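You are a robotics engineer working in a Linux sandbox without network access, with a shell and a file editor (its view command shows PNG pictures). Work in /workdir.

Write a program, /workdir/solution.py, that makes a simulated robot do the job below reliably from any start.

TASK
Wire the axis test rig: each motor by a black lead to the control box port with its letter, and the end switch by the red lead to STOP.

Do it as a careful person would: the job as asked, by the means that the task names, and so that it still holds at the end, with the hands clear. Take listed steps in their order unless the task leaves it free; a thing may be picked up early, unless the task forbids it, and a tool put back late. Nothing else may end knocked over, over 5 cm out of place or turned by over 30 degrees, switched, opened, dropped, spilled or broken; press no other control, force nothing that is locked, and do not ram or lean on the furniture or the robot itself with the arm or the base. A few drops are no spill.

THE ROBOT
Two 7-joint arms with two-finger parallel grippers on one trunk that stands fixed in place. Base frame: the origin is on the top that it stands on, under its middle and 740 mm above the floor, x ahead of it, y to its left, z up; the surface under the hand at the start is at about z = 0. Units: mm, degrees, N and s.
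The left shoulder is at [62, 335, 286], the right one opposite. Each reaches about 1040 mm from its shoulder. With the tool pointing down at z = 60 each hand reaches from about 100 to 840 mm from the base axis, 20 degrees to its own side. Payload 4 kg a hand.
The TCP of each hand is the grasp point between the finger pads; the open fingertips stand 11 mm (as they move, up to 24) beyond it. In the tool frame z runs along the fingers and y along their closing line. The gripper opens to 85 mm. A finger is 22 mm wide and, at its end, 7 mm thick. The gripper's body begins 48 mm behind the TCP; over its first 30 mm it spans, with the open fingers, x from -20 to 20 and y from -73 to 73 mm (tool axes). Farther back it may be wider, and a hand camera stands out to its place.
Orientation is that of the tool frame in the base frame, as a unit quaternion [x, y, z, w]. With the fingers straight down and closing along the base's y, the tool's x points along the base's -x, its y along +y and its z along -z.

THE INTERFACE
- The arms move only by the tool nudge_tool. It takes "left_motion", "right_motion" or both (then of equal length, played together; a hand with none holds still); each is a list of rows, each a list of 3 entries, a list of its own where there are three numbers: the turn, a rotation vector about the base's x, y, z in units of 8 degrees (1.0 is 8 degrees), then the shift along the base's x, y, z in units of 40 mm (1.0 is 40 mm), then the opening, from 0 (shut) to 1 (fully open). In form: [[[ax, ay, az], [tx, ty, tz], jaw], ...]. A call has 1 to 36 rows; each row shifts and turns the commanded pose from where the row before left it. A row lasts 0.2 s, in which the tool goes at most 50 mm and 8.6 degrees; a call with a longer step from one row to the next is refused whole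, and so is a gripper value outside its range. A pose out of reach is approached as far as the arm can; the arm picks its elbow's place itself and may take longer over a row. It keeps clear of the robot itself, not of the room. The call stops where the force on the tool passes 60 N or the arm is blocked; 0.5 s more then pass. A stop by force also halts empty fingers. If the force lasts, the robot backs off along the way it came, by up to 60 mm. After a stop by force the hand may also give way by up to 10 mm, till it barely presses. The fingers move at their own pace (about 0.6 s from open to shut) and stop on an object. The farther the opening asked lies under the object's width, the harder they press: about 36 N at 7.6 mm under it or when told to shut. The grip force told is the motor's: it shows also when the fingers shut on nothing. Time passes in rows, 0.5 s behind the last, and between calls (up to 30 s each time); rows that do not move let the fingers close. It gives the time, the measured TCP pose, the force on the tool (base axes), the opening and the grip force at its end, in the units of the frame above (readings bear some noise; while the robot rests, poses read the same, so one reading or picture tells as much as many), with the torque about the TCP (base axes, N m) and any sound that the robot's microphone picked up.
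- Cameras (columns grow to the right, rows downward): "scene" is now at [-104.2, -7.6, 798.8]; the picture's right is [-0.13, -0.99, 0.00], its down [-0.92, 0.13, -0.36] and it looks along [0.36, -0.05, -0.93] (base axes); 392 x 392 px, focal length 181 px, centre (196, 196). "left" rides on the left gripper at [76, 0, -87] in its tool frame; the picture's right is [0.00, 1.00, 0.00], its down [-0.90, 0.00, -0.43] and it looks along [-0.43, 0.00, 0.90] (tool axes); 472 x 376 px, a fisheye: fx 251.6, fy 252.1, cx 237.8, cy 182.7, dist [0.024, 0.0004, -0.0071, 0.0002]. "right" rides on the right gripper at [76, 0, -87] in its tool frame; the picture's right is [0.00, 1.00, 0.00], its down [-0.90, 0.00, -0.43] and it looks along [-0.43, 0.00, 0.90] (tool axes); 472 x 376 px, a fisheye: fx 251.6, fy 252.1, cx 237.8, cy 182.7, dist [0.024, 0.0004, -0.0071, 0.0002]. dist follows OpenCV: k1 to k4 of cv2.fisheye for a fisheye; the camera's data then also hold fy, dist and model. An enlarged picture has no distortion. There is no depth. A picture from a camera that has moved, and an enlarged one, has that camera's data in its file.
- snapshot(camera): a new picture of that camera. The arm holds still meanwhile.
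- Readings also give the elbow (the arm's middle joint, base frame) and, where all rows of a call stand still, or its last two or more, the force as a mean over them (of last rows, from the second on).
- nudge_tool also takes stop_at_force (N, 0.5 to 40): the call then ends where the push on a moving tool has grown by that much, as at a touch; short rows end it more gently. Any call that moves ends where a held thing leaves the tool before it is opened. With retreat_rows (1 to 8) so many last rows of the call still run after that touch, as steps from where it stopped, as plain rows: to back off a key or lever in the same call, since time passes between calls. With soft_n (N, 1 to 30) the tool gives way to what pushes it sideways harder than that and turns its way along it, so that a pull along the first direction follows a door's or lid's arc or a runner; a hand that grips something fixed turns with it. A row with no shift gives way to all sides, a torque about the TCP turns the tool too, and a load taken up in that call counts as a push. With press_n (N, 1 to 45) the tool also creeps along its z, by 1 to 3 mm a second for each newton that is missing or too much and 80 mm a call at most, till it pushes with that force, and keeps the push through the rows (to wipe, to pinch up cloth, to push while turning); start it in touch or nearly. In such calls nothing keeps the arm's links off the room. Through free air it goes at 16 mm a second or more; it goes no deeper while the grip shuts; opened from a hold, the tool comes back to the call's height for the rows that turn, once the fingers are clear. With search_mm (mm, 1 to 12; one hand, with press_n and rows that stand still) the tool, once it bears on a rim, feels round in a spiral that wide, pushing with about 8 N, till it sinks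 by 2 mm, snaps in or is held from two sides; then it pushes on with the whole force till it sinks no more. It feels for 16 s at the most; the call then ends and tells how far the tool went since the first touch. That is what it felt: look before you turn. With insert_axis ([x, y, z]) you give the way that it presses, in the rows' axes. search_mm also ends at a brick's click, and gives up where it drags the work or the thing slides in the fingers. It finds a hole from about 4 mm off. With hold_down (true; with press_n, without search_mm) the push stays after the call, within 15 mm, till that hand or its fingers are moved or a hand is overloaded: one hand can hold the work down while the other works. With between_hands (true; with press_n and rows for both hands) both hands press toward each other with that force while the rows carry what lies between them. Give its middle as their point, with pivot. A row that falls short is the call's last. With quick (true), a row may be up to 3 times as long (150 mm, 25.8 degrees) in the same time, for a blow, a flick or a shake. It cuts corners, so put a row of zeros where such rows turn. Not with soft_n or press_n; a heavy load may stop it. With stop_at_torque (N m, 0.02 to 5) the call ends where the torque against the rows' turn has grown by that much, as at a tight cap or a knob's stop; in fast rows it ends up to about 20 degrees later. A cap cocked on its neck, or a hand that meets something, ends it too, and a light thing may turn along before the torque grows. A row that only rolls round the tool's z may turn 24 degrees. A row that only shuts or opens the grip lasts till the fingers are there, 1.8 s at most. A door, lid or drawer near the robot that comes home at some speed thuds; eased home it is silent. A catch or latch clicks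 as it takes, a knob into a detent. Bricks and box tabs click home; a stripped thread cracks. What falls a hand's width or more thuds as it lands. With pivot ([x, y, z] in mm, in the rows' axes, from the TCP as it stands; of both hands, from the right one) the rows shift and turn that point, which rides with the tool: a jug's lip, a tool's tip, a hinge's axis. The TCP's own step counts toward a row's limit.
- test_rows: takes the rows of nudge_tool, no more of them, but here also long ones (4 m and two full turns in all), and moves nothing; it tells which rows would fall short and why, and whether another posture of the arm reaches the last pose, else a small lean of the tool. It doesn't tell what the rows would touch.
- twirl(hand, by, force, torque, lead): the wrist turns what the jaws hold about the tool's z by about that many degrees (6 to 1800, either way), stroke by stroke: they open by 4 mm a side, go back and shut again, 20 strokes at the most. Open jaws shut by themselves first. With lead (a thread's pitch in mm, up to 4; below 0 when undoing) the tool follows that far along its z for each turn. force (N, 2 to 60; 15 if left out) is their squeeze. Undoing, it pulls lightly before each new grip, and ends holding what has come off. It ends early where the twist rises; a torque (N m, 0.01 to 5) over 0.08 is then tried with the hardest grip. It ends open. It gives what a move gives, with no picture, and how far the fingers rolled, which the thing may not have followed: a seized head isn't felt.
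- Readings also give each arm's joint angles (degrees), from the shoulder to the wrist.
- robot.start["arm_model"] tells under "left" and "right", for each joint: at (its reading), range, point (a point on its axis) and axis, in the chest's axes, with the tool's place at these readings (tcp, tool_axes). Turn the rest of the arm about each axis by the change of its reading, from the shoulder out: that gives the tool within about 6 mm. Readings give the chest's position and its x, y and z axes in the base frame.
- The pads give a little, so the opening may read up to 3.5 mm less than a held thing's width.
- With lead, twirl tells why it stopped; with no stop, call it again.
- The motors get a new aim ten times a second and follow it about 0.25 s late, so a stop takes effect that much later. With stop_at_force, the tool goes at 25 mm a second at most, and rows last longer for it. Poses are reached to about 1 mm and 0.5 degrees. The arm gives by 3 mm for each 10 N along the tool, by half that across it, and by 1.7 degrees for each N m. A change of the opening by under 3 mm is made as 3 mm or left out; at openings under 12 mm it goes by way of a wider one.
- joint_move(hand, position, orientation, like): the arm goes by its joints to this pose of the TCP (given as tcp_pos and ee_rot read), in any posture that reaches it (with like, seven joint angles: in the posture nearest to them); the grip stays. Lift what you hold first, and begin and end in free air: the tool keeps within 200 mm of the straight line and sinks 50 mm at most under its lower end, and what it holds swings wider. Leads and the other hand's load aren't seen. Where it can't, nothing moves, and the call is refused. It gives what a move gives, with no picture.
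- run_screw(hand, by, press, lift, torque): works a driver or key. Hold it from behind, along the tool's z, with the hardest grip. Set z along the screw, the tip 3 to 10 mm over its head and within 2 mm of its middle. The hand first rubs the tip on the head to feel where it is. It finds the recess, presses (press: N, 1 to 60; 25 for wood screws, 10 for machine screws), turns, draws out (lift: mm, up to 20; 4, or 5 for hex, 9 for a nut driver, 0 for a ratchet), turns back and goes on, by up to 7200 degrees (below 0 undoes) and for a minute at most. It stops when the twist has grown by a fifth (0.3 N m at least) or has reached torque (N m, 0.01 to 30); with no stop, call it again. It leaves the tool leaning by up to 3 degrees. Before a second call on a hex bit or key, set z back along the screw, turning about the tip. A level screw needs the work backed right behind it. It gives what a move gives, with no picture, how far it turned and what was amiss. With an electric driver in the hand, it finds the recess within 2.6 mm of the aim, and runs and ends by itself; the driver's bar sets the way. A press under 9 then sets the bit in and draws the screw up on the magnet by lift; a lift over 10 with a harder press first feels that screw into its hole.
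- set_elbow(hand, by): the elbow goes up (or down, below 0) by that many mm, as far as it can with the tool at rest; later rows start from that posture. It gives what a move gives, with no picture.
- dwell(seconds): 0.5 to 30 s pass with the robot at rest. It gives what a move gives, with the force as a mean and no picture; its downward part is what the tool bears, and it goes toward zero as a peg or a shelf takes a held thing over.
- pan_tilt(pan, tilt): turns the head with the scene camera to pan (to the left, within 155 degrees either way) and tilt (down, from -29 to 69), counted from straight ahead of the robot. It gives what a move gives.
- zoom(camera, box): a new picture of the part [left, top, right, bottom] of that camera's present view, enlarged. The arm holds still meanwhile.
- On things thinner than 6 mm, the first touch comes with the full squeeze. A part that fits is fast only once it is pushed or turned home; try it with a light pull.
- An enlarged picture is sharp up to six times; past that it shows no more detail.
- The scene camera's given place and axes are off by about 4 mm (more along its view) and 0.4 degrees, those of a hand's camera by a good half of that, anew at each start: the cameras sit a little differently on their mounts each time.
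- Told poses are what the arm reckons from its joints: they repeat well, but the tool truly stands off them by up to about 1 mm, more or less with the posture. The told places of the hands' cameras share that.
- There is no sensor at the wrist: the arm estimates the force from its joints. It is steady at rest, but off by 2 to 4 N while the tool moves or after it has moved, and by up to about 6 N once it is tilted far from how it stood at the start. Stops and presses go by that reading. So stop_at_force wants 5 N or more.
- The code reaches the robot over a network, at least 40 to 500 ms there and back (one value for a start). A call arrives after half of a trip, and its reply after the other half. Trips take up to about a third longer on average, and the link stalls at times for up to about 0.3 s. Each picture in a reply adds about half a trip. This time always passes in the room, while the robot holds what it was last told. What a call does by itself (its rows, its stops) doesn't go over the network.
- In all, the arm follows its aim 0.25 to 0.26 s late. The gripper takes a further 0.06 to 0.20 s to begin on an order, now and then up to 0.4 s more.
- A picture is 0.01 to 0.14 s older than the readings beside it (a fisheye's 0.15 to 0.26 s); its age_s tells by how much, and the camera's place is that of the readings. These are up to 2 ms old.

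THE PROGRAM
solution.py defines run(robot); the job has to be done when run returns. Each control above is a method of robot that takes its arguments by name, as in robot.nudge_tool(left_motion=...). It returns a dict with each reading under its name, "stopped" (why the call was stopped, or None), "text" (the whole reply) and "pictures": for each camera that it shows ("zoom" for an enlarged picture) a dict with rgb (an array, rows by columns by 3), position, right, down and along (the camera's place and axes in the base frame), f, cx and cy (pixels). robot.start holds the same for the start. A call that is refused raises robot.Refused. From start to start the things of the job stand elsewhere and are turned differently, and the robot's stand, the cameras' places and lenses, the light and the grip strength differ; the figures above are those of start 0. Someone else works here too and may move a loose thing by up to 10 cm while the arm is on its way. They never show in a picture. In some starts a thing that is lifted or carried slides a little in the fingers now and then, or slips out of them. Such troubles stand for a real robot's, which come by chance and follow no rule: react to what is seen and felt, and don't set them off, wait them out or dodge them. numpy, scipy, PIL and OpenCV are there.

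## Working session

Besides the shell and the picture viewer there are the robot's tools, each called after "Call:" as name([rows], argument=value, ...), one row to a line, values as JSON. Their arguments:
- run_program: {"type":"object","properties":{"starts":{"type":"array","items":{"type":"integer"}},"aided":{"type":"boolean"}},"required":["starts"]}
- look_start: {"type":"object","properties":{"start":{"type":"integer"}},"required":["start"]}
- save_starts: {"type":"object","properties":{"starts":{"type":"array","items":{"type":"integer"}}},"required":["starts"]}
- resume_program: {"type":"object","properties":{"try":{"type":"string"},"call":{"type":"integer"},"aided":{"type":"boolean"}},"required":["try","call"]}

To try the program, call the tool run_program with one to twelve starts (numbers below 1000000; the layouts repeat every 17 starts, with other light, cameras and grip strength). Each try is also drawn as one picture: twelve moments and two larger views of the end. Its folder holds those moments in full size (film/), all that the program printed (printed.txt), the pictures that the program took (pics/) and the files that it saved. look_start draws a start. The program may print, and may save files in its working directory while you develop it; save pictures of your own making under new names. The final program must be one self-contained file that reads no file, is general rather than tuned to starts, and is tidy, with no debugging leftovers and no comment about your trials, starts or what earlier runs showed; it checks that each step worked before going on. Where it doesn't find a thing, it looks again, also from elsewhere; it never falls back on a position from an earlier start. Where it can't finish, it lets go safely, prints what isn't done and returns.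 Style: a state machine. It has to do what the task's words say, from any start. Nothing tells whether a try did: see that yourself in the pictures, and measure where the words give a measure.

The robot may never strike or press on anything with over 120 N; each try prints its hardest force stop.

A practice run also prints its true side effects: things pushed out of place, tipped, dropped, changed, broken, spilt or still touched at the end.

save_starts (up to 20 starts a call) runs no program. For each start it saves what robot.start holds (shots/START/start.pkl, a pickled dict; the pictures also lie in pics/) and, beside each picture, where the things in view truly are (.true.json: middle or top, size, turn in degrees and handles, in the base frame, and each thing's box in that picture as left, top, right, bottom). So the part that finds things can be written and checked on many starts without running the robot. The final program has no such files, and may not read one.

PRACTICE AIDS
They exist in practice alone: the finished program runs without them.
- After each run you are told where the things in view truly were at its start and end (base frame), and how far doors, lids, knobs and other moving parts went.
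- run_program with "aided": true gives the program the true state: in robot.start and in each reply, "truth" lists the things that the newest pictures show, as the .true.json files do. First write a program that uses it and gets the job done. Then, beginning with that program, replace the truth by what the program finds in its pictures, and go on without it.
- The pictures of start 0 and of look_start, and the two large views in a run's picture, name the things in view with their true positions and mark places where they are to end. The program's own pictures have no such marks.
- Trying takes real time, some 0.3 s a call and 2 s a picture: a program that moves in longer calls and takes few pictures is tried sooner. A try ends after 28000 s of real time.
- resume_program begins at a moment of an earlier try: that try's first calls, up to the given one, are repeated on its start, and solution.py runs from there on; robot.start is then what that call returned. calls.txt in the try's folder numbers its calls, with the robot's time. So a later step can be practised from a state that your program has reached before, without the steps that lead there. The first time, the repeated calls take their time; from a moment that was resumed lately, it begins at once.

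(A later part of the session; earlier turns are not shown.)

```bash
cd /workdir; cat src/50_rig.py src/55_plug.py
```

```text
# ---------------------------------------------------------------- the rig
# In the rig's frame x runs along the row of ports and y points from the motors to the control box.

RIG_HALF = np.array([150.0, 95.0, 34.0])
PORTS = np.array([[x, 67.0, 56.0] for x in (-90, -30, 30, 90)])
PART_ROW = {"white": np.array([0, -19.0, 68.0]), "red": np.array([0, -29.0, 50.0])}
PORT_LETTER, PART_LETTER = (39.0, 56.0), (-83.5, 12.0)  # y and z of the letters
SLOT = {"white": (6.6, 13.6), "red": (6.6, 10.6)}
FINE = 1 / 3  # mm in a cell of a close view


@dataclass(eq=False)
class Socket:
    colour: str
    spot: np.ndarray
    filled: bool = False


def find_box(pictures):
    """The rig's pose and the place of the red port in its row, from pictures of the whole table."""
    view = TopView(pictures, TABLE_MIDDLE + PORTS[0, 2] * UP, TABLE_HALF, 2)
    size = (int(18 / view.pitch),) * 2
    white, red = (cv2.blur(view.marks[colour], size) for colour in ("white", "red"))
    turns = np.array([step(turn=(0, 0, yaw)) for yaw in np.arange(0, 360, 1.0)])
    gaps = (PORTS[1:] + PORTS[:-1]) / 2
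    motors = np.linspace([-125, -30, 0], [125, -30, 0], 20)
    best = 0.25, None, None
    for cell in peaks(red, 20 / view.pitch, 0.3)[:40]:
        for k in range(len(PORTS)):
            ports, between, row = (view.at(white, view.points[cell] + apply(turns, spots - PORTS[k]))
                                   for spots in (np.delete(PORTS, k, 0), gaps, motors))
            score = ports.min(1) + 0.3 * ports.mean(1) - between.max(1) + row.mean(1) - 0.3
            if score.max() > best[0]:
                T = turns[score.argmax()]
                best = score.max(), moved(T, (view.points[cell] - apply(T, PORTS[k])) * [1, 1, 0]), k
    return best[1:]


def slot_scores(picture, T, colour, reach):
    """How well a slot shows at each cell round pose T, and those cells' places."""
    x, y = np.meshgrid(np.arange(-8, 8.1, FINE), np.arange(-10, 10.1, FINE))
    outside = np.maximum(np.abs(x) - SLOT[colour][0] / 2, np.abs(y) - SLOT[colour][1] / 2)
    patch = picture.sample(grid(T, reach[0] + 8, reach[1] + 10, FINE))
    warmth = patch[..., 0] - 0.8 * patch[..., 2]
    scores = cv2.matchTemplate(warmth, ramp(outside, -0.8, 0.8).astype(np.float32), cv2.TM_CCOEFF_NORMED)
    points = grid(T, *reach, FINE)
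    return scores * picture.sees(points, margin=10), points


def find_slot(picture, T, colour, reach):
    """The pixel of the middle of the slot that lies near pose T, if it shows clearly."""
    scores, points = slot_scores(picture, T, colour, (reach, reach))
    top = scores > scores.max() - 0.04
    if scores.max() < 0.85 or top.sum() != top[1:-1, 1:-1].sum():
        return None
    return picture.project(np.average(points[top], axis=0, weights=scores[top] - scores.max() + 0.04))


def miss(picture, socket, pixel, rig_pose):
    """By how many mm a slot that was seen at a pixel is off its place."""
    point = apply(rig_pose, socket.spot)
    return (picture.project(point) - pixel) * norm(point - picture.eye) / picture.f


def letter_shape(picture, T, bright):
    """The letter at pose T, cut out and brought to one size."""
    points = grid(T, 11, 11, FINE)
    if not picture.sees(points[::6, ::6]).all():
        return None
    grey = picture.sample(points).mean(-1)
    low, high = np.percentile(grey[15:-15, 15:-15], (4, 96))
    ink = ramp(grey, low, high) if bright else 1 - ramp(grey, low, high)
    labels, count = ndimage.label(ink > 0.62)
    rim = np.r_[labels[0], labels[-1], labels[:, 0], labels[:, -1]]
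    sizes = np.where(np.isin(np.arange(count + 1), np.r_[0, rim]), 0, np.bincount(labels.ravel()))
    cut = ndimage.find_objects(labels)[sizes.argmax() - 1] if sizes.max() * FINE ** 2 > 20 else None
    if cut is None or min(ink[cut].shape) * FINE < 7:
        return None
    shape = cv2.GaussianBlur(cv2.resize(ink[cut], (24, 24)), (0, 0), 1)
    return unit((shape - shape.mean()).ravel())


class Rig:
    """Where the rig and its sockets are."""

    def __init__(self, T, red_port):
        self.pose = T
        self.ports = [Socket("red" if k == red_port else "white", spot.copy()) for k, spot in enumerate(PORTS)]
        self.parts = []

    @property
    def body(self):
        return self.pose @ step((0, 0, RIG_HALF[2])), RIG_HALF

    def at(self, socket):
        return self.pose @ step(socket.spot)

    def sightings(self, pictures, reach):
        found = [(picture, socket, find_slot(picture, self.at(socket), socket.colour, reach))
                 for picture in pictures for socket in self.ports + self.parts if not socket.filled]
        return [sighting for sighting in found if sighting[2] is not None]

    def find_parts(self, pictures):
        """Finds the sockets of the three motors and the switch along their rows."""
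        self.parts = []
        for colour, count in (("white", 3), ("red", 1)):
            row = self.pose @ step(PART_ROW[colour])
            scores = np.sort([slot_scores(picture, row, colour, (140, 6))[0] for picture in pictures], axis=0)
            spots = grid(step(PART_ROW[colour]), 140, 6, FINE)
            cells = peaks(scores[len(pictures) // 2:].mean(0), 30 / FINE, 0.7)[:count]
            self.parts += [Socket(colour, spots[cell]) for cell in cells]
        return len(self.parts) == len(self.ports)

    def calibrate(self, pictures, fixes, reach):
        """Fits the rig's pose, its sockets and the cameras' mounts to the slots in many pictures."""
        seen = self.sightings(pictures, reach)
        if len(seen) < (8 if fixes else 3):
            return False
        start, spots = self.pose, np.reshape([socket.spot for socket in self.parts], (-1, 3))
        # For each camera: the error of its mount, and that of the arm which carries it.
        errors = [[4, 4, 6] + [0.4] * 3 + [0.01] * 6 if camera == "scene" else
                  [2.5] * 3 + [0.25] * 3 + [0.8] * 3 + [0.15] * 3 for camera in fixes]
        spread = np.r_[30, 30, 3, 10, np.ravel(errors), [3] * spots.size]

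        def misses(scaled):
            rig, cameras, shifts = np.split(scaled * spread, [4, 4 + np.size(errors)])
            self.pose = start @ step(rig[:3], (0, 0, rig[3]))
            for socket, spot in zip(self.parts, spots + shifts.reshape(-1, 3)):
                socket.spot = spot
            poses = {}
            for camera, (mount, arm) in zip(fixes, cameras.reshape(-1, 2, 2, 3)):
                fixes[camera], poses[camera] = step(*mount), self.pose @ step(*arm)
            off = [miss(*sighting, poses.get(sighting[0].camera, self.pose)) for sighting in seen]
            return np.r_[np.ravel(off) / 0.4, scaled]

        self.x = optimize.least_squares(misses, np.zeros(len(spread)), loss="soft_l1", ftol=1e-4).x
        off = self.off = misses(self.x); self.x = self.x * spread; self.off=off[:2*len(seen)]*0.4
        return np.median(np.abs(off)) < 2

    def stands_at(self, T):
        return norm((T - self.pose)[:2, 3]) < 9 and norm(turn_between(T, self.pose)) < 3.5

    def pairs(self, pictures):
        """Each port with the socket that its letter or colour names, the shortest span first."""
        def shapes(socket, place, bright):
            T = self.pose @ step((socket.spot[0], *place))
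            found = (letter_shape(picture, T, bright) for picture in pictures)
            return [shape for shape in found if shape is not None]

        ports, motors = ([s for s in row if s.colour == "white"] for row in (self.ports, self.parts))
        letters = [shapes(s, PORT_LETTER, True) for s in ports], [shapes(s, PART_LETTER, False) for s in motors]
        if not all(letters[0] + letters[1]):
            return []
        alike = np.array([[np.median(np.inner(a, b)) for b in letters[1]] for a in letters[0]])
        order = alike.argmax(1)
        if len(set(order)) < len(motors) or alike.max(1).min() < 0.7:
            return []
        found = [(port, motors[k]) for port, k in zip(ports, order)]
        found.append(tuple(s for s in self.ports + self.parts if s.colour == "red"))
        return sorted(found, key=lambda pair: norm(pair[0].spot - pair[1].spot))

# ---------------------------------------------------------------- plugs
# A plug's frame lies in the front face of its body; z points to the tip and y along the wide side.

BODY, TONGUE, BOOT = 20.0, 8.0, 9.0  # lengths
THICK = 11.0
WIDE = {"white": 16.0, "red": 13.0}
CORD_COLOUR = {"white": "black", "red": "red"}


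@dataclass(eq=False)
class Plug:
    colour: str
    pose: np.ndarray
    score: float = 0.0

    @property
    def middle(self):
        return apply(self.pose, (0, 0, -BODY / 2))


def find_plugs(view, colour):
    """The plugs in a view of the table, the surest first: patches of their shape with a boot and a cord."""
    cells = int(24 / view.pitch)
    x, y = np.meshgrid(*[np.arange(-cells, cells + 1) * view.pitch] * 2)
    solid = cv2.morphologyEx(view.marks[colour], cv2.MORPH_OPEN, disc(6.5 / view.pitch))
    best, yaws = np.zeros((2,) + view.seen.shape, np.float32)
    for yaw in range(0, 360, 10):
        c, s, _ = heading(yaw)
        along, across = x * c + y * s - BODY / 2, np.abs(y * c - x * s)
        inside = (along > 1 - BODY) & (along < TONGUE - 2) & (across < np.where(along < 0, 5.5, 3))
        around = (along > -BODY - 7) & (along < TONGUE + 6) & (across < 15) & (
            (across > 11) | (along > TONGUE + 3) | (along < -BODY - 3))
        boot = (along > -BODY - BOOT) & (along < -BODY - 3) & (across < 2.5)
        score = cv2.filter2D((solid + view.marks[colour]) / 2, -1, inside / inside.sum() - around / around.sum())
        score *= 0.4 + 0.6 * cv2.filter2D(view.marks["black"], -1, boot / boot.sum())
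        yaws[score > best] = yaw
        best = np.maximum(best, score)
    cord = cv2.dilate(view.marks[CORD_COLOUR[colour]], disc(3 / view.pitch))
    fan = np.array([[0, np.sin(a), -np.cos(a)] for a in np.radians(np.arange(-60, 61, 10))])
    trails = fan[:, None] * np.arange(3, 25, 2)[:, None] - [0, 0, BODY + BOOT]
    found = []
    for cell in peaks(best, 13 / view.pitch, 0.35):
        T = pose(view.points[cell], heading(yaws[cell]), UP) @ step((0, 0, BODY / 2))
        found.append(Plug(colour, T, best[cell] * (0.5 + 0.5 * view.at(cord, apply(T, trails)).mean(1).max())))
    return sorted(found, key=lambda plug: -plug.score)


def plug_boxes(colour):
    """Body, tongue and boot: middle, half size and the radius of their edges."""
    wide = WIDE[colour]
    return [(np.array(middle), np.array(half), radius) for middle, half, radius in (
        ((0, 0, -BODY / 2), (THICK / 2, wide / 2, BODY / 2), 1.2),
        ((0, 0, TONGUE / 2), (2.5, wide / 2 - 2, TONGUE / 2), 0.8),
        ((0, 0, -BODY - BOOT / 2), (3.5, 3.5, BOOT / 2), 0))]


def outline(picture, T, colour):
    """Points on the outline that a plug at pose T has in a picture, and their outward normals."""
    boxes = plug_boxes(colour)
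    eye = apply(inv(T), picture.eye)
    points, normals = [], []
    for middle, half, radius in boxes[:2]:
        for axis, corner in itertools.product(range(3), itertools.product((-1, 1), repeat=2)):
            along, out = np.eye(3)[axis], np.insert(corner, axis, 0)
            edge = middle + out * (half - radius)
            normal = unit(np.cross(along, edge - eye))
            normal *= np.sign(normal @ out)
            if (normal * out).min() < -1e-9:
                continue
            row = edge + radius * normal + np.linspace(-1, 1, int(1.5 * half[axis]))[:, None] * along * (half - 1.4)
            beyond = eye + 2 * (row + 0.8 * normal - eye)
            row = row[~np.any([hidden_by(step(m), h - r / 2, eye, beyond) for m, h, r in boxes], axis=0)]
            points.append(row)
            normals.append(np.tile(normal, (len(row), 1)))
    points, normals = apply(T, np.concatenate(points)), np.concatenate(normals) @ T[:3, :3].T
    free = picture.sees(points + 1.5 * normals) & picture.sees(points - 1.5 * normals)
    return points[free], normals[free]


def plug_chance(picture, points, normals):
    """For each pixel, how much more its colour is found within an outline than round it."""
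    bins = np.minimum(np.sqrt(picture.rgb / 255) * 40, 39).astype(np.uint8)
    counts = []
    for offsets in (-np.arange(0.6, 4, 0.4), np.arange(1, 8, 0.5)):
        spots = points[:, None] + offsets[:, None] * normals[:, None]
        colours = picture.sample(spots, bins)[picture.sees(spots)]
        count = np.histogramdd(colours, bins=40, range=[(0, 40)] * 3)[0]
        counts.append(ndimage.gaussian_filter(count, 0.8) / max(len(colours), 1) + 1e-7)
    chance = counts[0] / (counts[0] + counts[1] + 2e-6)
    return chance[bins[..., 0], bins[..., 1], bins[..., 2]].astype(np.float32)


def edge_gaps(picture, chance, points, normals, reach):
    """How far out from each outline point the plug's colour ends, and whether it ends clearly."""
    offsets = np.linspace(-reach, reach, 41)
    spots = points[:, None] + offsets[:, None] * normals[:, None]
    total = np.cumsum((picture.sample(spots, chance) - 0.5) * picture.sees(spots), axis=1)
    return offsets[total.argmax(1)] + reach / 40, np.minimum(total.max(1), total.max(1) - total[:, -1]) > 1.5


def fit_plug(pictures, colour, guess, spread, reach=4.0):
    """Fits a plug's outline to pictures; the spread tells how far off the guess may be (mm and degrees).

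    The pose holds for the first picture: each other one may be a little out of place, and any may show
    the outline a little swollen. The score is the share of the outline found in the worst picture."""
    count = len(pictures)
    stiff = np.r_[spread, 0.01, 0.01, 0.01, 0.2, [0.6, 0.6, 0.6, 0.2] * (count - 1)] ** -2.0
    state = np.zeros(6 + 4 * count)
    for k, reach in enumerate(np.geomspace(reach, 1.5, 9)):
        T = guess @ step(state[:3], state[3:6])
        slips = state[6:].reshape(count, 4)
        outlines = [outline(picture, moved(T, slip[:3]), colour) for picture, slip in zip(pictures, slips)]
        if min(len(points) for points, _ in outlines) < 6:
            return Plug(colour, guess)
        if k % 3 == 0:
            chances = [plug_chance(picture, *line) for picture, line in zip(pictures, outlines)]
        rows, gaps, shares = [], [], []
        for j, (points, normals) in enumerate(outlines):
            gap, clear = edge_gaps(pictures[j], chances[j], points, normals, reach)
            gap -= slips[j, 3]
            row = np.zeros((len(gap), len(state)))
            row[:, :6] = np.c_[normals @ guess[:3, :3],
                               np.radians(np.cross(points - T[:3, 3], normals)) @ guess[:3, :3]]
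            row[:, 6 + 4 * j:10 + 4 * j] = np.c_[normals, np.ones(len(gap))]
            rows.append(row[clear])
            gaps.append(gap[clear])
            shares.append(np.mean(clear & (np.abs(gap) < 0.6)))
        rows, gaps = np.concatenate(rows), np.concatenate(gaps)
        change = np.zeros(len(state))
        for _ in range(4):
            weighted = rows.T / (1 + ((rows @ change - gaps) / (reach / 4)) ** 2)
            change = np.linalg.solve(weighted @ rows + np.diag(stiff), weighted @ gaps - stiff * state)
        state += change
    return Plug(colour, guess @ step(state[:3], state[3:6]), min(shares))


def set_down(plug, eye):
    """Moves a plug that nearly touches the table along the line of sight until it does."""
    lowest = min(apply(plug.pose, middle)[2] - np.abs(plug.pose[2, :3]) @ (half - radius) - radius
                 for middle, half, radius in plug_boxes(plug.colour)[:2])
    sight = plug.middle - eye
    return Plug(plug.colour, moved(plug.pose, -sight / sight[2] * lowest * (lowest < 6)), plug.score)


def spot_plug(picture, plug):
    """The plug as one close picture shows it, or None if it isn't about where it was."""
    view = TopView([picture], plug.middle, (50, 50), 0.8)
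    near = [other for other in find_plugs(view, plug.colour) if norm(other.middle - plug.middle) < 20]
    return near[0] if near else None


def measure_plug(pictures, spotted):
    """The full pose of a lying plug from pictures of it and what each alone shows."""
    rays = [(picture.eye, unit(plug.middle - picture.eye)) for picture, plug in zip(pictures, spotted)]
    across = [np.eye(3) - np.outer(ray, ray) for _, ray in rays]
    middle = np.linalg.solve(sum(across) + 0.01 * np.eye(3),
                             sum(A @ eye for A, (eye, _) in zip(across, rays)) + 0.01 * spotted[0].middle)
    level = pose(middle, sum(plug.pose[:3, 2] for plug in spotted), UP)
    best = Plug(spotted[0].colour, level)
    for pitch, roll in itertools.product((0, 30, -30), (0, 90, 45, -45)):
        guess = level @ step(turn=(0, pitch, 0)) @ step((0, 0, BODY / 2), (0, 0, roll))
        fit = fit_plug(pictures, best.colour, guess, (5, 5, 5, 20, 20, 20))
        best = max(best, fit, key=lambda plug: plug.score)
        if best.score > 0.85:
            break
    return set_down(best, pictures[0].eye)
```

```bash
cd /workdir; cat src/57_held.py src/60_plan.py src/65_table.py
```

```text
# ---------------------------------------------------------------- a plug in the fingers
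# A plug's grip frame is its own frame, rolled so that y lies along the fingers' closing line.

RIBS = (-10, -13, -16)  # along the body's wide faces
BOOT_RADIUS = 3.8


class HeldShape:
    """The edges of a plug between two fingers, in its grip frame, and how well pictures show them."""

    def __init__(self, colour, roll):
        self.tint = {"white": (0.3, 0.3, 0.4), "red": (1.4, -1, 0)}[colour]
        order = [1, 0, 2] if roll else [0, 1, 2]
        (x, y, _), (tx, ty, _), _ = (half[order] for _, half, _ in plug_boxes(colour))
        self.solids = [(step((0, 0, -BODY / 2)), np.array([x, y, BODY / 2]) - 0.3),
                       (step((0, 0, TONGUE / 2 - 0.7)), np.array([tx, ty, TONGUE / 2 - 0.7]) - 0.1),
                       (step((0, 0, -BODY - BOOT / 2)), np.array([2.8, 2.8, BOOT / 2]))]
        # Each edge: its ends, the way out, its radius, its weight, and the side that has the plug's colour.
        edges = []
        for s in (-1, 1):
            for z, end in ((-1.2, 1), (1.2 - BODY, -1)):
                edges.append(((s * (x - 1.2), 1.5 - y, z), (s * (x - 1.2), y - 1.5, z), (s, 0, end), 1.2, 1, 1))
            edges += [((s * (tx - .8), 1 - ty, TONGUE), (s * (tx - .8), ty - 1, TONGUE), (s, 0, 1), 0, 1, 1),
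                      ((s * tx, 1 - ty, 0), (s * tx, ty - 1, 0), (s, 0, 1), 0, 0.5, 0)]
            edges += [((s * x, -3.5, z), (s * x, 3.5, z), (s, 0, 0), 0, 0.7, 0) for z in RIBS if not roll]
            for t in (-1, 1):
                edges += [((s * (x - 1.2), t * (y - 1.4), -2), (s * (x - 1.2), t * (y - 1.4), 2 - BODY), (s, t, 0), 1.2, SIDEW, 1),
                          ((s * tx, t * ty, 1), (s * tx, t * ty, TONGUE - 2), (s, t, 0), 0, SIDEW, 1)]
        rows = [[*point, *unit(np.subtract(b, a)), *out, *rest]
                for a, b, out, *rest in edges for point in np.linspace(a, b, 6)]
        rows += [[BOOT_RADIUS * c, BOOT_RADIUS * s, -BODY, -s, c, 0, c, s, -1, 0, 1, -1]
                 for c, s, _ in map(heading, range(0, 360, 20))]
        self.lines = np.split(np.array(rows), [3, 6, 9, 10, 11], 1)
        self.face = np.array([[x, t * (y - 2), z] for z in (-2, -5, -8, -11.5, -14.5, -18) for t in (-1, 0, 1)])
        self.boot = np.array([[0, t, z] for t in (-1, 1) for z in (-26, -28)])

    def maps(self, picture, distance, blur):
        """Two images: how clearly an edge runs through each pixel, whatever its contrast (xx, xy and yy
        parts); and which way the plug's colour grows there (x and y), with that colour's strength."""
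        mm = picture.f / distance
        logs = cv2.GaussianBlur(np.log(picture.rgb + 15), (0, 0), 0.17 * mm)
        tint = logs @ self.tint
        dy, dx = np.gradient(np.dstack([logs, tint, tint]) * mm, axis=(0, 1))
        edges = np.dstack([(dx * dx).mean(-1), (dx * dy).mean(-1), (dy * dy).mean(-1)])
        power = cv2.dilate(edges[..., :1] + edges[..., 2:], disc(NMS * mm))[..., None] + FLOOR ** 2
        slope = np.dstack([dx[..., 3], dy[..., 3]]) * np.hypot(dx[..., 3:4], dy[..., 3:4])
        return [cv2.GaussianBlur(np.float32(image), (0, 0), blur * mm)
                for image in (edges / power, np.dstack([slope / power, tint]))]

    def likeness(self, picture, maps, poses):
        """How well a picture shows the plug at each of many poses."""
        spots, along, out, radius, weight, side = self.lines
        eye = apply(inv(poses), picture.eye[None])
        normal = unit(np.cross(along, spots - eye))
        outward = (normal * out * np.where(side < 0, [1, 1, 0], 1)).sum(-1, keepdims=True)
        points = spots + radius * normal * np.clip(outward, -1, 1)
        points[..., 2:] += 0.5 * (norm(out, axis=1, keepdims=True) == 1) * np.sign(eye[..., 2:] - spots[:, 2:])
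        hidden = np.any([hidden_by(*solid, eye, spots + (radius + 0.15) * out) for solid in self.solids], axis=0)
        world = apply(poses, points)
        across = picture.project(apply(poses, points + normal * np.sign(outward))) - picture.project(world)
        u, v = np.moveaxis(unit(across), -1, 0)
        (xx, xy, yy), (x, y, _) = (np.moveaxis(picture.sample(world, image), -1, 0) for image in maps)
        wrong = np.maximum((x * u + y * v) * side[:, 0], 0) * ((np.abs(outward) > 0.99) | (side < 0))[..., 0]
        found = 1.3 * (xx * u * u + 2 * xy * u * v + yy * v * v) - 0.3 * (xx + yy) - WRONG * wrong
        weight = weight[:, 0] * ~hidden
        face, boot = (picture.sample(apply(poses, points), maps[1])[..., 2] for points in (self.face, self.boot))
        contrast = ramp(face[:, -9:] - np.median(boot, axis=1, keepdims=True), 0.1, 0.5).mean(1)
        uneven = ramp(np.ptp(face, axis=1), 0.3, 0.9)
        return ((found - 0.05) * weight).sum(1) / (0.5 * weight.sum(1) + 25) + 0.4 * contrast - UNEV * uneven
UNEV=0.15; WRONG=0.5; FLOOR=0.06; NMS=1.4; SIDEW=0.3

def fit_held(pictures, colour, roll, guess, spread):
    """The grip frame that best fits the pictures, within a spread (mm and degrees) round a guess, and its score.

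    It holds for the first picture; each other one may be a little out of place."""
    shape = HeldShape(colour, roll)
    spread = np.r_[spread, [1.8] * 3 * (len(pictures) - 1)]

    def poses(changes):
        T = np.tile(np.eye(4), (changes.shape[1], 1, 1))
        T[:, :3, :3] = Rotation.from_rotvec(changes[3:6].T, degrees=True).as_matrix()
        T[:, :3, 3] = changes[:3].T
        each = np.repeat((guess @ T)[None], len(pictures), 0)
        each[1:, :, :3, 3] += np.swapaxes(changes[6:].reshape(-1, 3, len(T)), 1, 2)
        return each

    def scores(changes):
        return np.mean([shape.likeness(*view) for view in zip(pictures, maps, poses(changes))], axis=0)

    best = np.zeros(len(spread))
    for blur, reach in ((0.5, spread), (0.15, np.minimum(spread, np.r_[1.5, 1.5, 1.5, 6, 6, 6, spread[6:] / 2]))):
        maps = [shape.maps(picture, norm(picture.eye - guess[:3, 3]), blur) for picture in pictures]
        best = optimize.differential_evolution(
            lambda changes: 0.02 * ((changes.T / spread) ** 2).sum(1) - scores(changes),
            np.c_[best - reach, best + reach], x0=best, popsize=250 // len(spread), maxiter=60, tol=0.002, seed=0,
            strategy="currenttobest1bin", recombination=0.9, mutation=(0.4, 0.9),
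            vectorized=True, updating="deferred", polish=False).x
    return poses(best[:, None])[0, 0], scores(best[:, None])[0]

# ---------------------------------------------------------------- planning
# A lying plug is picked up by its front, from above, by the giver. The taker then grips its rear
# from behind, so that it can push the plug straight down. A plug's grip frame is its own frame,
# rolled so that y lies along the fingers' closing line.

FINGERTIP = 23.5  # beyond the TCP, at the openings used for plugs
TAKEN = step((0, 0, -32))  # the taker's tool in the grip frame
BACKED = step((0, 0, -60))  # from there to where the taker begins
HOVER = 30.0  # a plug's front face over its socket, before it goes in
HIGH = 410.0  # a lead that is held by one plug at this height hangs clear of everything
TOUCH = 300.0  # and at this height its other plug is about to touch the table
TETHER = 240.0  # how far a plug may be carried from the seated one at its cord's other end


@dataclass
class Grip:
    """A plug in a hand."""
    hand: str
    colour: str
    frame: np.ndarray  # the grip frame in the tool frame
    roll: float  # 0 if the fingers press on the narrow sides, 90 if on the wide ones
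    resting: np.ndarray  # a tool pose in which the plug would rest on the table

    @property
    def plug(self):
        return self.frame @ step(turn=(0, 0, self.roll))

    @property
    def width(self):
        return THICK if self.roll else WIDE[self.colour]


@dataclass
class Pick:
    """A way to pick a plug up."""
    worth: float
    hand: str
    plug: Plug
    grasp: np.ndarray
    posture: np.ndarray  # over the grasp
    by_front: bool


def lying_grip(hand, plug, tool):
    """The grip that a hand at that pose would have on a lying plug."""
    level = pose(plug.pose[:3, 3], plug.pose[:3, 2], -tool[:3, 2])
    return Grip(hand, plug.colour, inv(tool) @ level, 90 * (abs(plug.pose[:3, 1] @ level[:3, 0]) > 0.707), tool)


def grasps(plug, by_front, floor=1.3):
    """Tool poses for picking a plug up, and how good each is.

    Only a grasp by the front leaves room for the other hand; the others serve to lay the plug elsewhere."""
    level = pose(plug.pose[:3, 3], plug.pose[:3, 2], UP)
    contact, ahead = (-3, 8) if by_front else (-BODY / 2, 0)
    shapes = (itertools.product((0,), (0, -9, 9), (0, -8, 8)) if by_front else
              itertools.product((0, 180), (0, -15, 15, -30, 30), (0, -14, 14)))
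    tips = [[x, y, FINGERTIP] for x in (-10, 10) for y in (-18, 18)]
    poses, worth = [], []
    for flip, pitch, roll in shapes:
        T = (level @ pose((0, 0, contact), (-1, 0, 0), (0, 0, 1)) @ step(turn=(roll, pitch, 0))
             @ step(turn=(0, 0, flip)) @ step((ahead, 0, -19.5)))
        short = max(0, floor - apply(T, tips)[:, 2].min())
        poses.append(T @ step((0, 0, -short)))
        worth.append(-abs(pitch) / 30 - abs(roll) / 15 - short / 20)
    return np.array(poses), np.array(worth)


def pick_path(grasp, anchor):
    """Down to a grasp and up again: high with a free lead, a little with one that is plugged in."""
    over = grasp @ step((0, 0, -70))
    return [over, grasp, over, moved(over, UP * (HIGH - over[2, 3] if anchor is None else 10))]


def meeting_poses(giver, anchor):
    """Grip frames at which a plug can change hands: it points aslant down, toward the giver's side."""
    if anchor is None:
        spots = [(x, y, HIGH) for x in (280, 400, 520) for y in (-160, 0, 160)]
    else:
        spots = [anchor * [1, 1, 0] + away * heading(a) + height * UP
                 for away, height in ((70, 240), (140, 210)) for a in range(0, 360, 45)]
    return np.array([pose(spot, heading(SIDE[giver] * yaw) - UP * np.tan(np.radians(dip)), UP)
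                     for spot in spots for yaw in range(0, 181, 30) for dip in (35, 55)])


def sketch(corners, counts, long_way=False):
    """A path through poses in a fixed number of steps."""
    return np.concatenate([corners[0][None]] + [
        blend(A, B, count, long_way and norm(turn_between(A, B)) > 60)
        for A, B, count in zip(corners, corners[1:], counts)])


def cord_worth(paths, frame, anchor):
    """Below 0 where the cord would wind round a finger, and far below where it would be pulled."""
    if anchor is None:
        return np.zeros(len(paths))
    toward = anchor - apply(paths @ frame, [[0, 0, -BODY - BOOT]])[..., 0, :]
    span = norm(toward, axis=-1)
    local = (toward[..., None, :] @ paths[..., :3, :3])[..., 0, :]
    winding = np.abs(np.degrees(np.arctan2(local[..., 1], 25 - local[..., 0])))
    taut = span.max(1) > np.maximum(TETHER, span[:, 0] + 5)
    return -np.maximum(winding.max(1) - 60, 0) / 100 - 9 * taut


def carry_corners(start, hover, anchor, drop):
    """The taker's way to a socket. With a free lead it first lays the hanging plug down at the drop."""
    if anchor is None:
        over = moved(hover, drop + 25 * hover[:3, 0] + TOUCH * UP - hover[:3, 3])
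        return [start, moved(over, UP * (HIGH - TOUCH)), over, hover]
    rise = np.sqrt(max(0, (TETHER - 25) ** 2 - norm((hover[:3, 3] - anchor)[:2]) ** 2)) + anchor[2]
    return [start, moved(hover, UP * np.clip(rise - hover[2, 3], 25, 110)), hover]


def hover_poses(socket, plug):
    """The two tool poses that hold a plug, given in the tool frame, over a socket."""
    return np.array([socket @ pose(HOVER * UP, -UP, (way, 0, 0)) @ inv(plug) for way in (1, -1)])


class Planner:
    """Chooses grasps and handovers for a plug that is to go into a socket."""

    def __init__(self, mover, socket, anchor, drops):
        self.mover, self.socket, self.anchor, self.drops = mover, socket, anchor, drops
        self.known = {}

    def branches(self, hand, T):
        """The really different postures in which an arm can stand at a pose."""
        arm = self.mover.arms[hand]
        seeds = np.concatenate([self.mover.joints(hand), arm.seeds(T[None])[0]])
        q, miss = arm.solve(seeds, np.tile(T, (len(seeds), 1, 1)), 25)
        ease = self.mover.ease(hand, q, miss, self.mover.balls(OTHER[hand]))
        kept = []
        for k in np.argsort(oddness(q) - ease):
            if ease[k] > 0 and all(np.abs(q[k] - other).max() > 1 for other in kept):
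                kept.append(q[k])
        return kept[:3]

    def best_of(self, hand, trials, count):
        """Traces sets of paths, one to each meeting pose. Gives for each pose the best worth and trial,
        and the posture at the path's end."""
        best, which, last = np.full(count, -99.0), np.zeros(count, int), np.zeros((count, 7))
        for k, (q, paths, bonus) in enumerate(trials):
            end, ease = self.mover.trace(hand, np.tile(q, (count, 1)), paths)
            worth = ease + bonus - oddness(end)
            better = (ease > 0) & (worth > best)
            best[better], which[better], last[better] = worth[better], k, end[better]
        return best, which, last

    def carries(self, hand, start, plug):
        """The ways from a pose to the socket that a hand may take: their corners and worth, the best first."""
        hovers = hover_poses(self.socket, plug)
        options = [(carry_corners(start, hover, self.anchor, drop), long_way, bonus - 0.3 * long_way)
                   for hover in hovers for bonus, drop in self.drops for long_way in (False, True)]
        ways = np.array([sketch(corners, (12, 2, 3), long_way) for corners, long_way, _ in options])
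        paths = np.concatenate([ways, moved(ways[:, -1:], -HOVER * UP)], 1)
        _, ease = self.mover.trace(hand, np.repeat(self.mover.joints(hand), len(paths), 0), paths)
        worth = ease + [bonus for _, _, bonus in options] + cord_worth(ways, plug, self.anchor)
        return [route(*options[k][:2]) for k in np.argsort(-worth) if ease[k] > 0 and worth[k] > -5]

    def takings(self, taker, roll):
        """For each meeting pose: how well the taker gets from there to the socket, and its posture there."""
        if (taker, roll) not in self.known:
            starts = meeting_poses(OTHER[taker], self.anchor) @ TAKEN
            hovers = hover_poses(self.socket, inv(TAKEN) @ step(turn=(0, 0, roll)))
            seats = moved(hovers, -HOVER * UP)
            postures = [self.branches(taker, seat) for seat in seats]
            for bonus, drop in self.drops:
                trials = []
                for hover, seat, branches in zip(hovers, seats, postures):
                    ways = np.array([sketch(carry_corners(T, hover, self.anchor, drop), (9, 2, 3)) for T in starts])
                    paths = np.concatenate([np.tile(seat, (len(ways), 1, 1, 1)), ways[:, ::-1],
                                            (starts @ BACKED)[:, None]], 1)
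                    trials += [(q, paths, bonus + cord_worth(ways, inv(TAKEN), self.anchor)) for q in branches]
                worth, _, q = self.best_of(taker, trials, len(starts))
                self.known[taker, roll] = worth, q
                if np.mean(worth > -5) > 0.1:
                    break
        return self.known[taker, roll]

    def meetings(self, grip, postures, lead_in):
        """The handovers open to a giver that begins in one of these postures and first follows a path.

        Each is a worth, the giver's first posture, its way on from the path, and the taker's posture."""
        giver, taker = grip.hand, OTHER[grip.hand]
        goals = meeting_poses(giver, self.anchor) @ inv(grip.frame)
        taking, taker_q = self.takings(taker, grip.roll)
        goals, taker_q, taking = (values[taking > -5] for values in (goals, taker_q, taking))
        if not len(goals):
            return []
        trials = []
        for long_way in (False, True):
            ways = np.array([sketch([lead_in[-1], T], (12,), long_way) for T in goals])
            paths = np.concatenate([np.tile(lead_in, (len(ways), 1, 1, 1)), ways], 1)
            trials += [(q, paths, cord_worth(ways, grip.frame, self.anchor) - 0.3 * long_way) for q in postures]
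        giving, which, q = self.best_of(giver, trials, len(goals))
        apart = norm(self.mover.arms[giver].balls(q)[:, :, None] - self.mover.arms[taker].balls(taker_q)[:, None],
                     axis=-1) - RADII - RADII[:, None]
        over_things = np.max([box_distance(T, half + [0, 0, 500], goals[:, :3, 3]) < 20
                              for T, half in self.mover.things], axis=0)
        worth = np.where(apart.min((1, 2)) > 25, giving + taking - 0.4 * over_things, -99)
        return [(worth[k], trials[which[k]][0], route([lead_in[-1], goals[k]], which[k] >= len(postures)), taker_q[k])
                for k in np.argsort(-worth)[:12] if worth[k] > -5]

    def pick(self, hand, plug, by_front, floor):
        """The best way for a hand to pick a plug up, or None."""
        poses, bonus = grasps(plug, by_front, floor)
        paths = np.array([sketch(pick_path(T, self.anchor), (1, 1, 4)) for T in poses])
        begin, _, worth = self.mover.postures(hand, paths)
        for k in np.argsort(-worth - bonus + 99 * (worth <= 0))[:min(2, np.sum(worth > 0))]:
            if not by_front:
                return Pick(worth[k] + bonus[k], hand, plug, poses[k], begin[k], by_front)
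            found = self.meetings(lying_grip(hand, plug, poses[k]), self.branches(hand, paths[k, 0]), paths[k])
            if found:
                return Pick(found[0][0] + bonus[k], hand, plug, poses[k], found[0][1], by_front)
        return None

# ---------------------------------------------------------------- the table

TILES = [np.array([x, y, 0.0]) for x in (30, 430) for y in (-400, 0, 400)]


class Table:
    """What lies on the table round the rig, and where there is room."""

    def __init__(self, pictures, rig, mover):
        self.view = view = TopView(pictures, TABLE_MIDDLE + 8 * UP, TABLE_HALF, 1.5)
        self.rig, self.mover = rig, mover
        ground = np.log(cv2.medianBlur(view.rgb.astype(np.uint8), 45) + 8.0)
        off_rig = box_distance(*rig.body, view.points)
        mat = np.median(ground[(off_rig > 25) & (off_rig < 70) & view.seen], axis=0)
        small = np.abs(np.log(cv2.GaussianBlur(view.rgb, (0, 0), 1) + 8) - ground).max(-1) > 0.3
        foreign = (np.abs(ground - mat).max(-1) > 0.38) | ~view.seen
        self.litter = cv2.GaussianBlur(np.float32(small), (0, 0), 20 / view.pitch)
        self.margin = ndimage.distance_transform_edt(np.pad(~foreign, 1))[1:-1, 1:-1] * view.pitch

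    def plugs(self, colour):
        return [plug for plug in find_plugs(self.view, colour)
                if plug.score > 0.5 and box_distance(*self.rig.body, plug.middle) > 3]

    def crowding(self, plug):
        """From 0 to 1: how much cord lies where the fingers would come down on a plug."""
        points = apply(plug.pose, np.array([[0, y, z] for y in (-21, -17, -13, 13, 17, 21) for z in range(-20, 21, 3)]))
        cords = np.maximum(self.view.marks["black"], self.view.marks["red"])
        return min(1, 6 * self.view.at(cords, points).mean())

    def room(self, points):
        """Up to 0 for free spots that hands can work at; the lower, the more crowded or cramped."""
        fixed = [box_distance(T, half, points + 30 * UP) - 90 for T, half in self.mover.post]
        fixed += [norm((points - arm.column[0])[..., :2], axis=-1) - 130 for arm in self.mover.arms.values()]
        gap = np.minimum.reduce(fixed + [box_distance(*self.rig.body, points) - 25,
                                         self.view.at(self.margin, points)])
        return -np.maximum(50 - gap, 0) / 25 - 5 * self.view.at(self.litter, points)

    def drops(self, port):
        """Spots for the far plug of a lead that goes into a port, with their worth, the best first."""
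        options = list(itertools.product(range(-100, 101, 20), (160, 200)))
        ways = np.array([step(turn=(0, 0, a))[:3, :3] @ port[:3, 1] for a, _ in options])
        spots = port[:3, 3] * [1, 1, 0] + ways * [[far] for _, far in options]
        worth = self.room(spots) + 0.5 * self.room(spots + 25 * ways) + 0.3 * self.room(spots - 40 * ways)
        worth -= [abs(a) / 250 + (200 - far) / 200 for a, far in options]
        picks = np.array([[grasps(Plug("white", pose(spot + 6 * UP, way, UP)), True)[0][0]]
                          for spot, way in zip(spots, ways)])
        eases = np.array([self.mover.postures(hand, picks)[2] for hand in HANDS])
        worth += (eases.max(0) - 3) + 0.1 * (eases.min(0) > 0)
        return [(worth[k] - worth.max(), spots[k]) for k in np.argsort(-worth)[:5]]

    def lay_corners(self, grip, start, anchor):
        """Ways to lay a held plug down with its lead behind it, and their worth."""
        resting = moved(grip.resting, -(grip.resting @ grip.frame)[:3, 3] * [1, 1, 0] + 1.5 * UP)
        ahead = unit(((resting @ grip.frame)[:3, 2] + 0.3 * resting[:3, 0]) * [1, 1, 0])
        turns = np.array([step(turn=(0, 0, a)) for a in range(0, 360, 30)])
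        spots = grid(step((370, 0, 0)), 240, 320, 40).reshape(-1, 3)
        spots, turns = np.repeat(spots, len(turns), 0), np.tile(turns, (len(spots), 1, 1))
        ways = turns[:, :3, :3] @ ahead
        worth = self.room(spots) + self.room(spots + 60 * ways) / 2 - norm(spots - [400, 0, 0], axis=1) / 500
        if anchor is None:
            worth += sum(self.room(spots - back * ways) for back in (60, 120, 180)) / 3 + np.abs(ways[:, 1]) / 5
        else:
            away = (spots - anchor) * [1, 1, 0]
            worth += np.sum(unit(away) * ways, axis=1) - 99 * (norm(away, axis=1) > TETHER - 25)
        found = []
        for k in np.argsort(-worth)[:80]:
            down = moved(turns[k] @ resting, spots[k])
            over = moved(down, TOUCH * UP - 170 * ways[k] if anchor is None else 130 * UP)
            above = moved(over, UP * max(0, start[2, 3] - over[2, 3]) * (anchor is None))
            found.append((worth[k], [start, above, over, moved(down, 25 * UP), down]))
        return found
```

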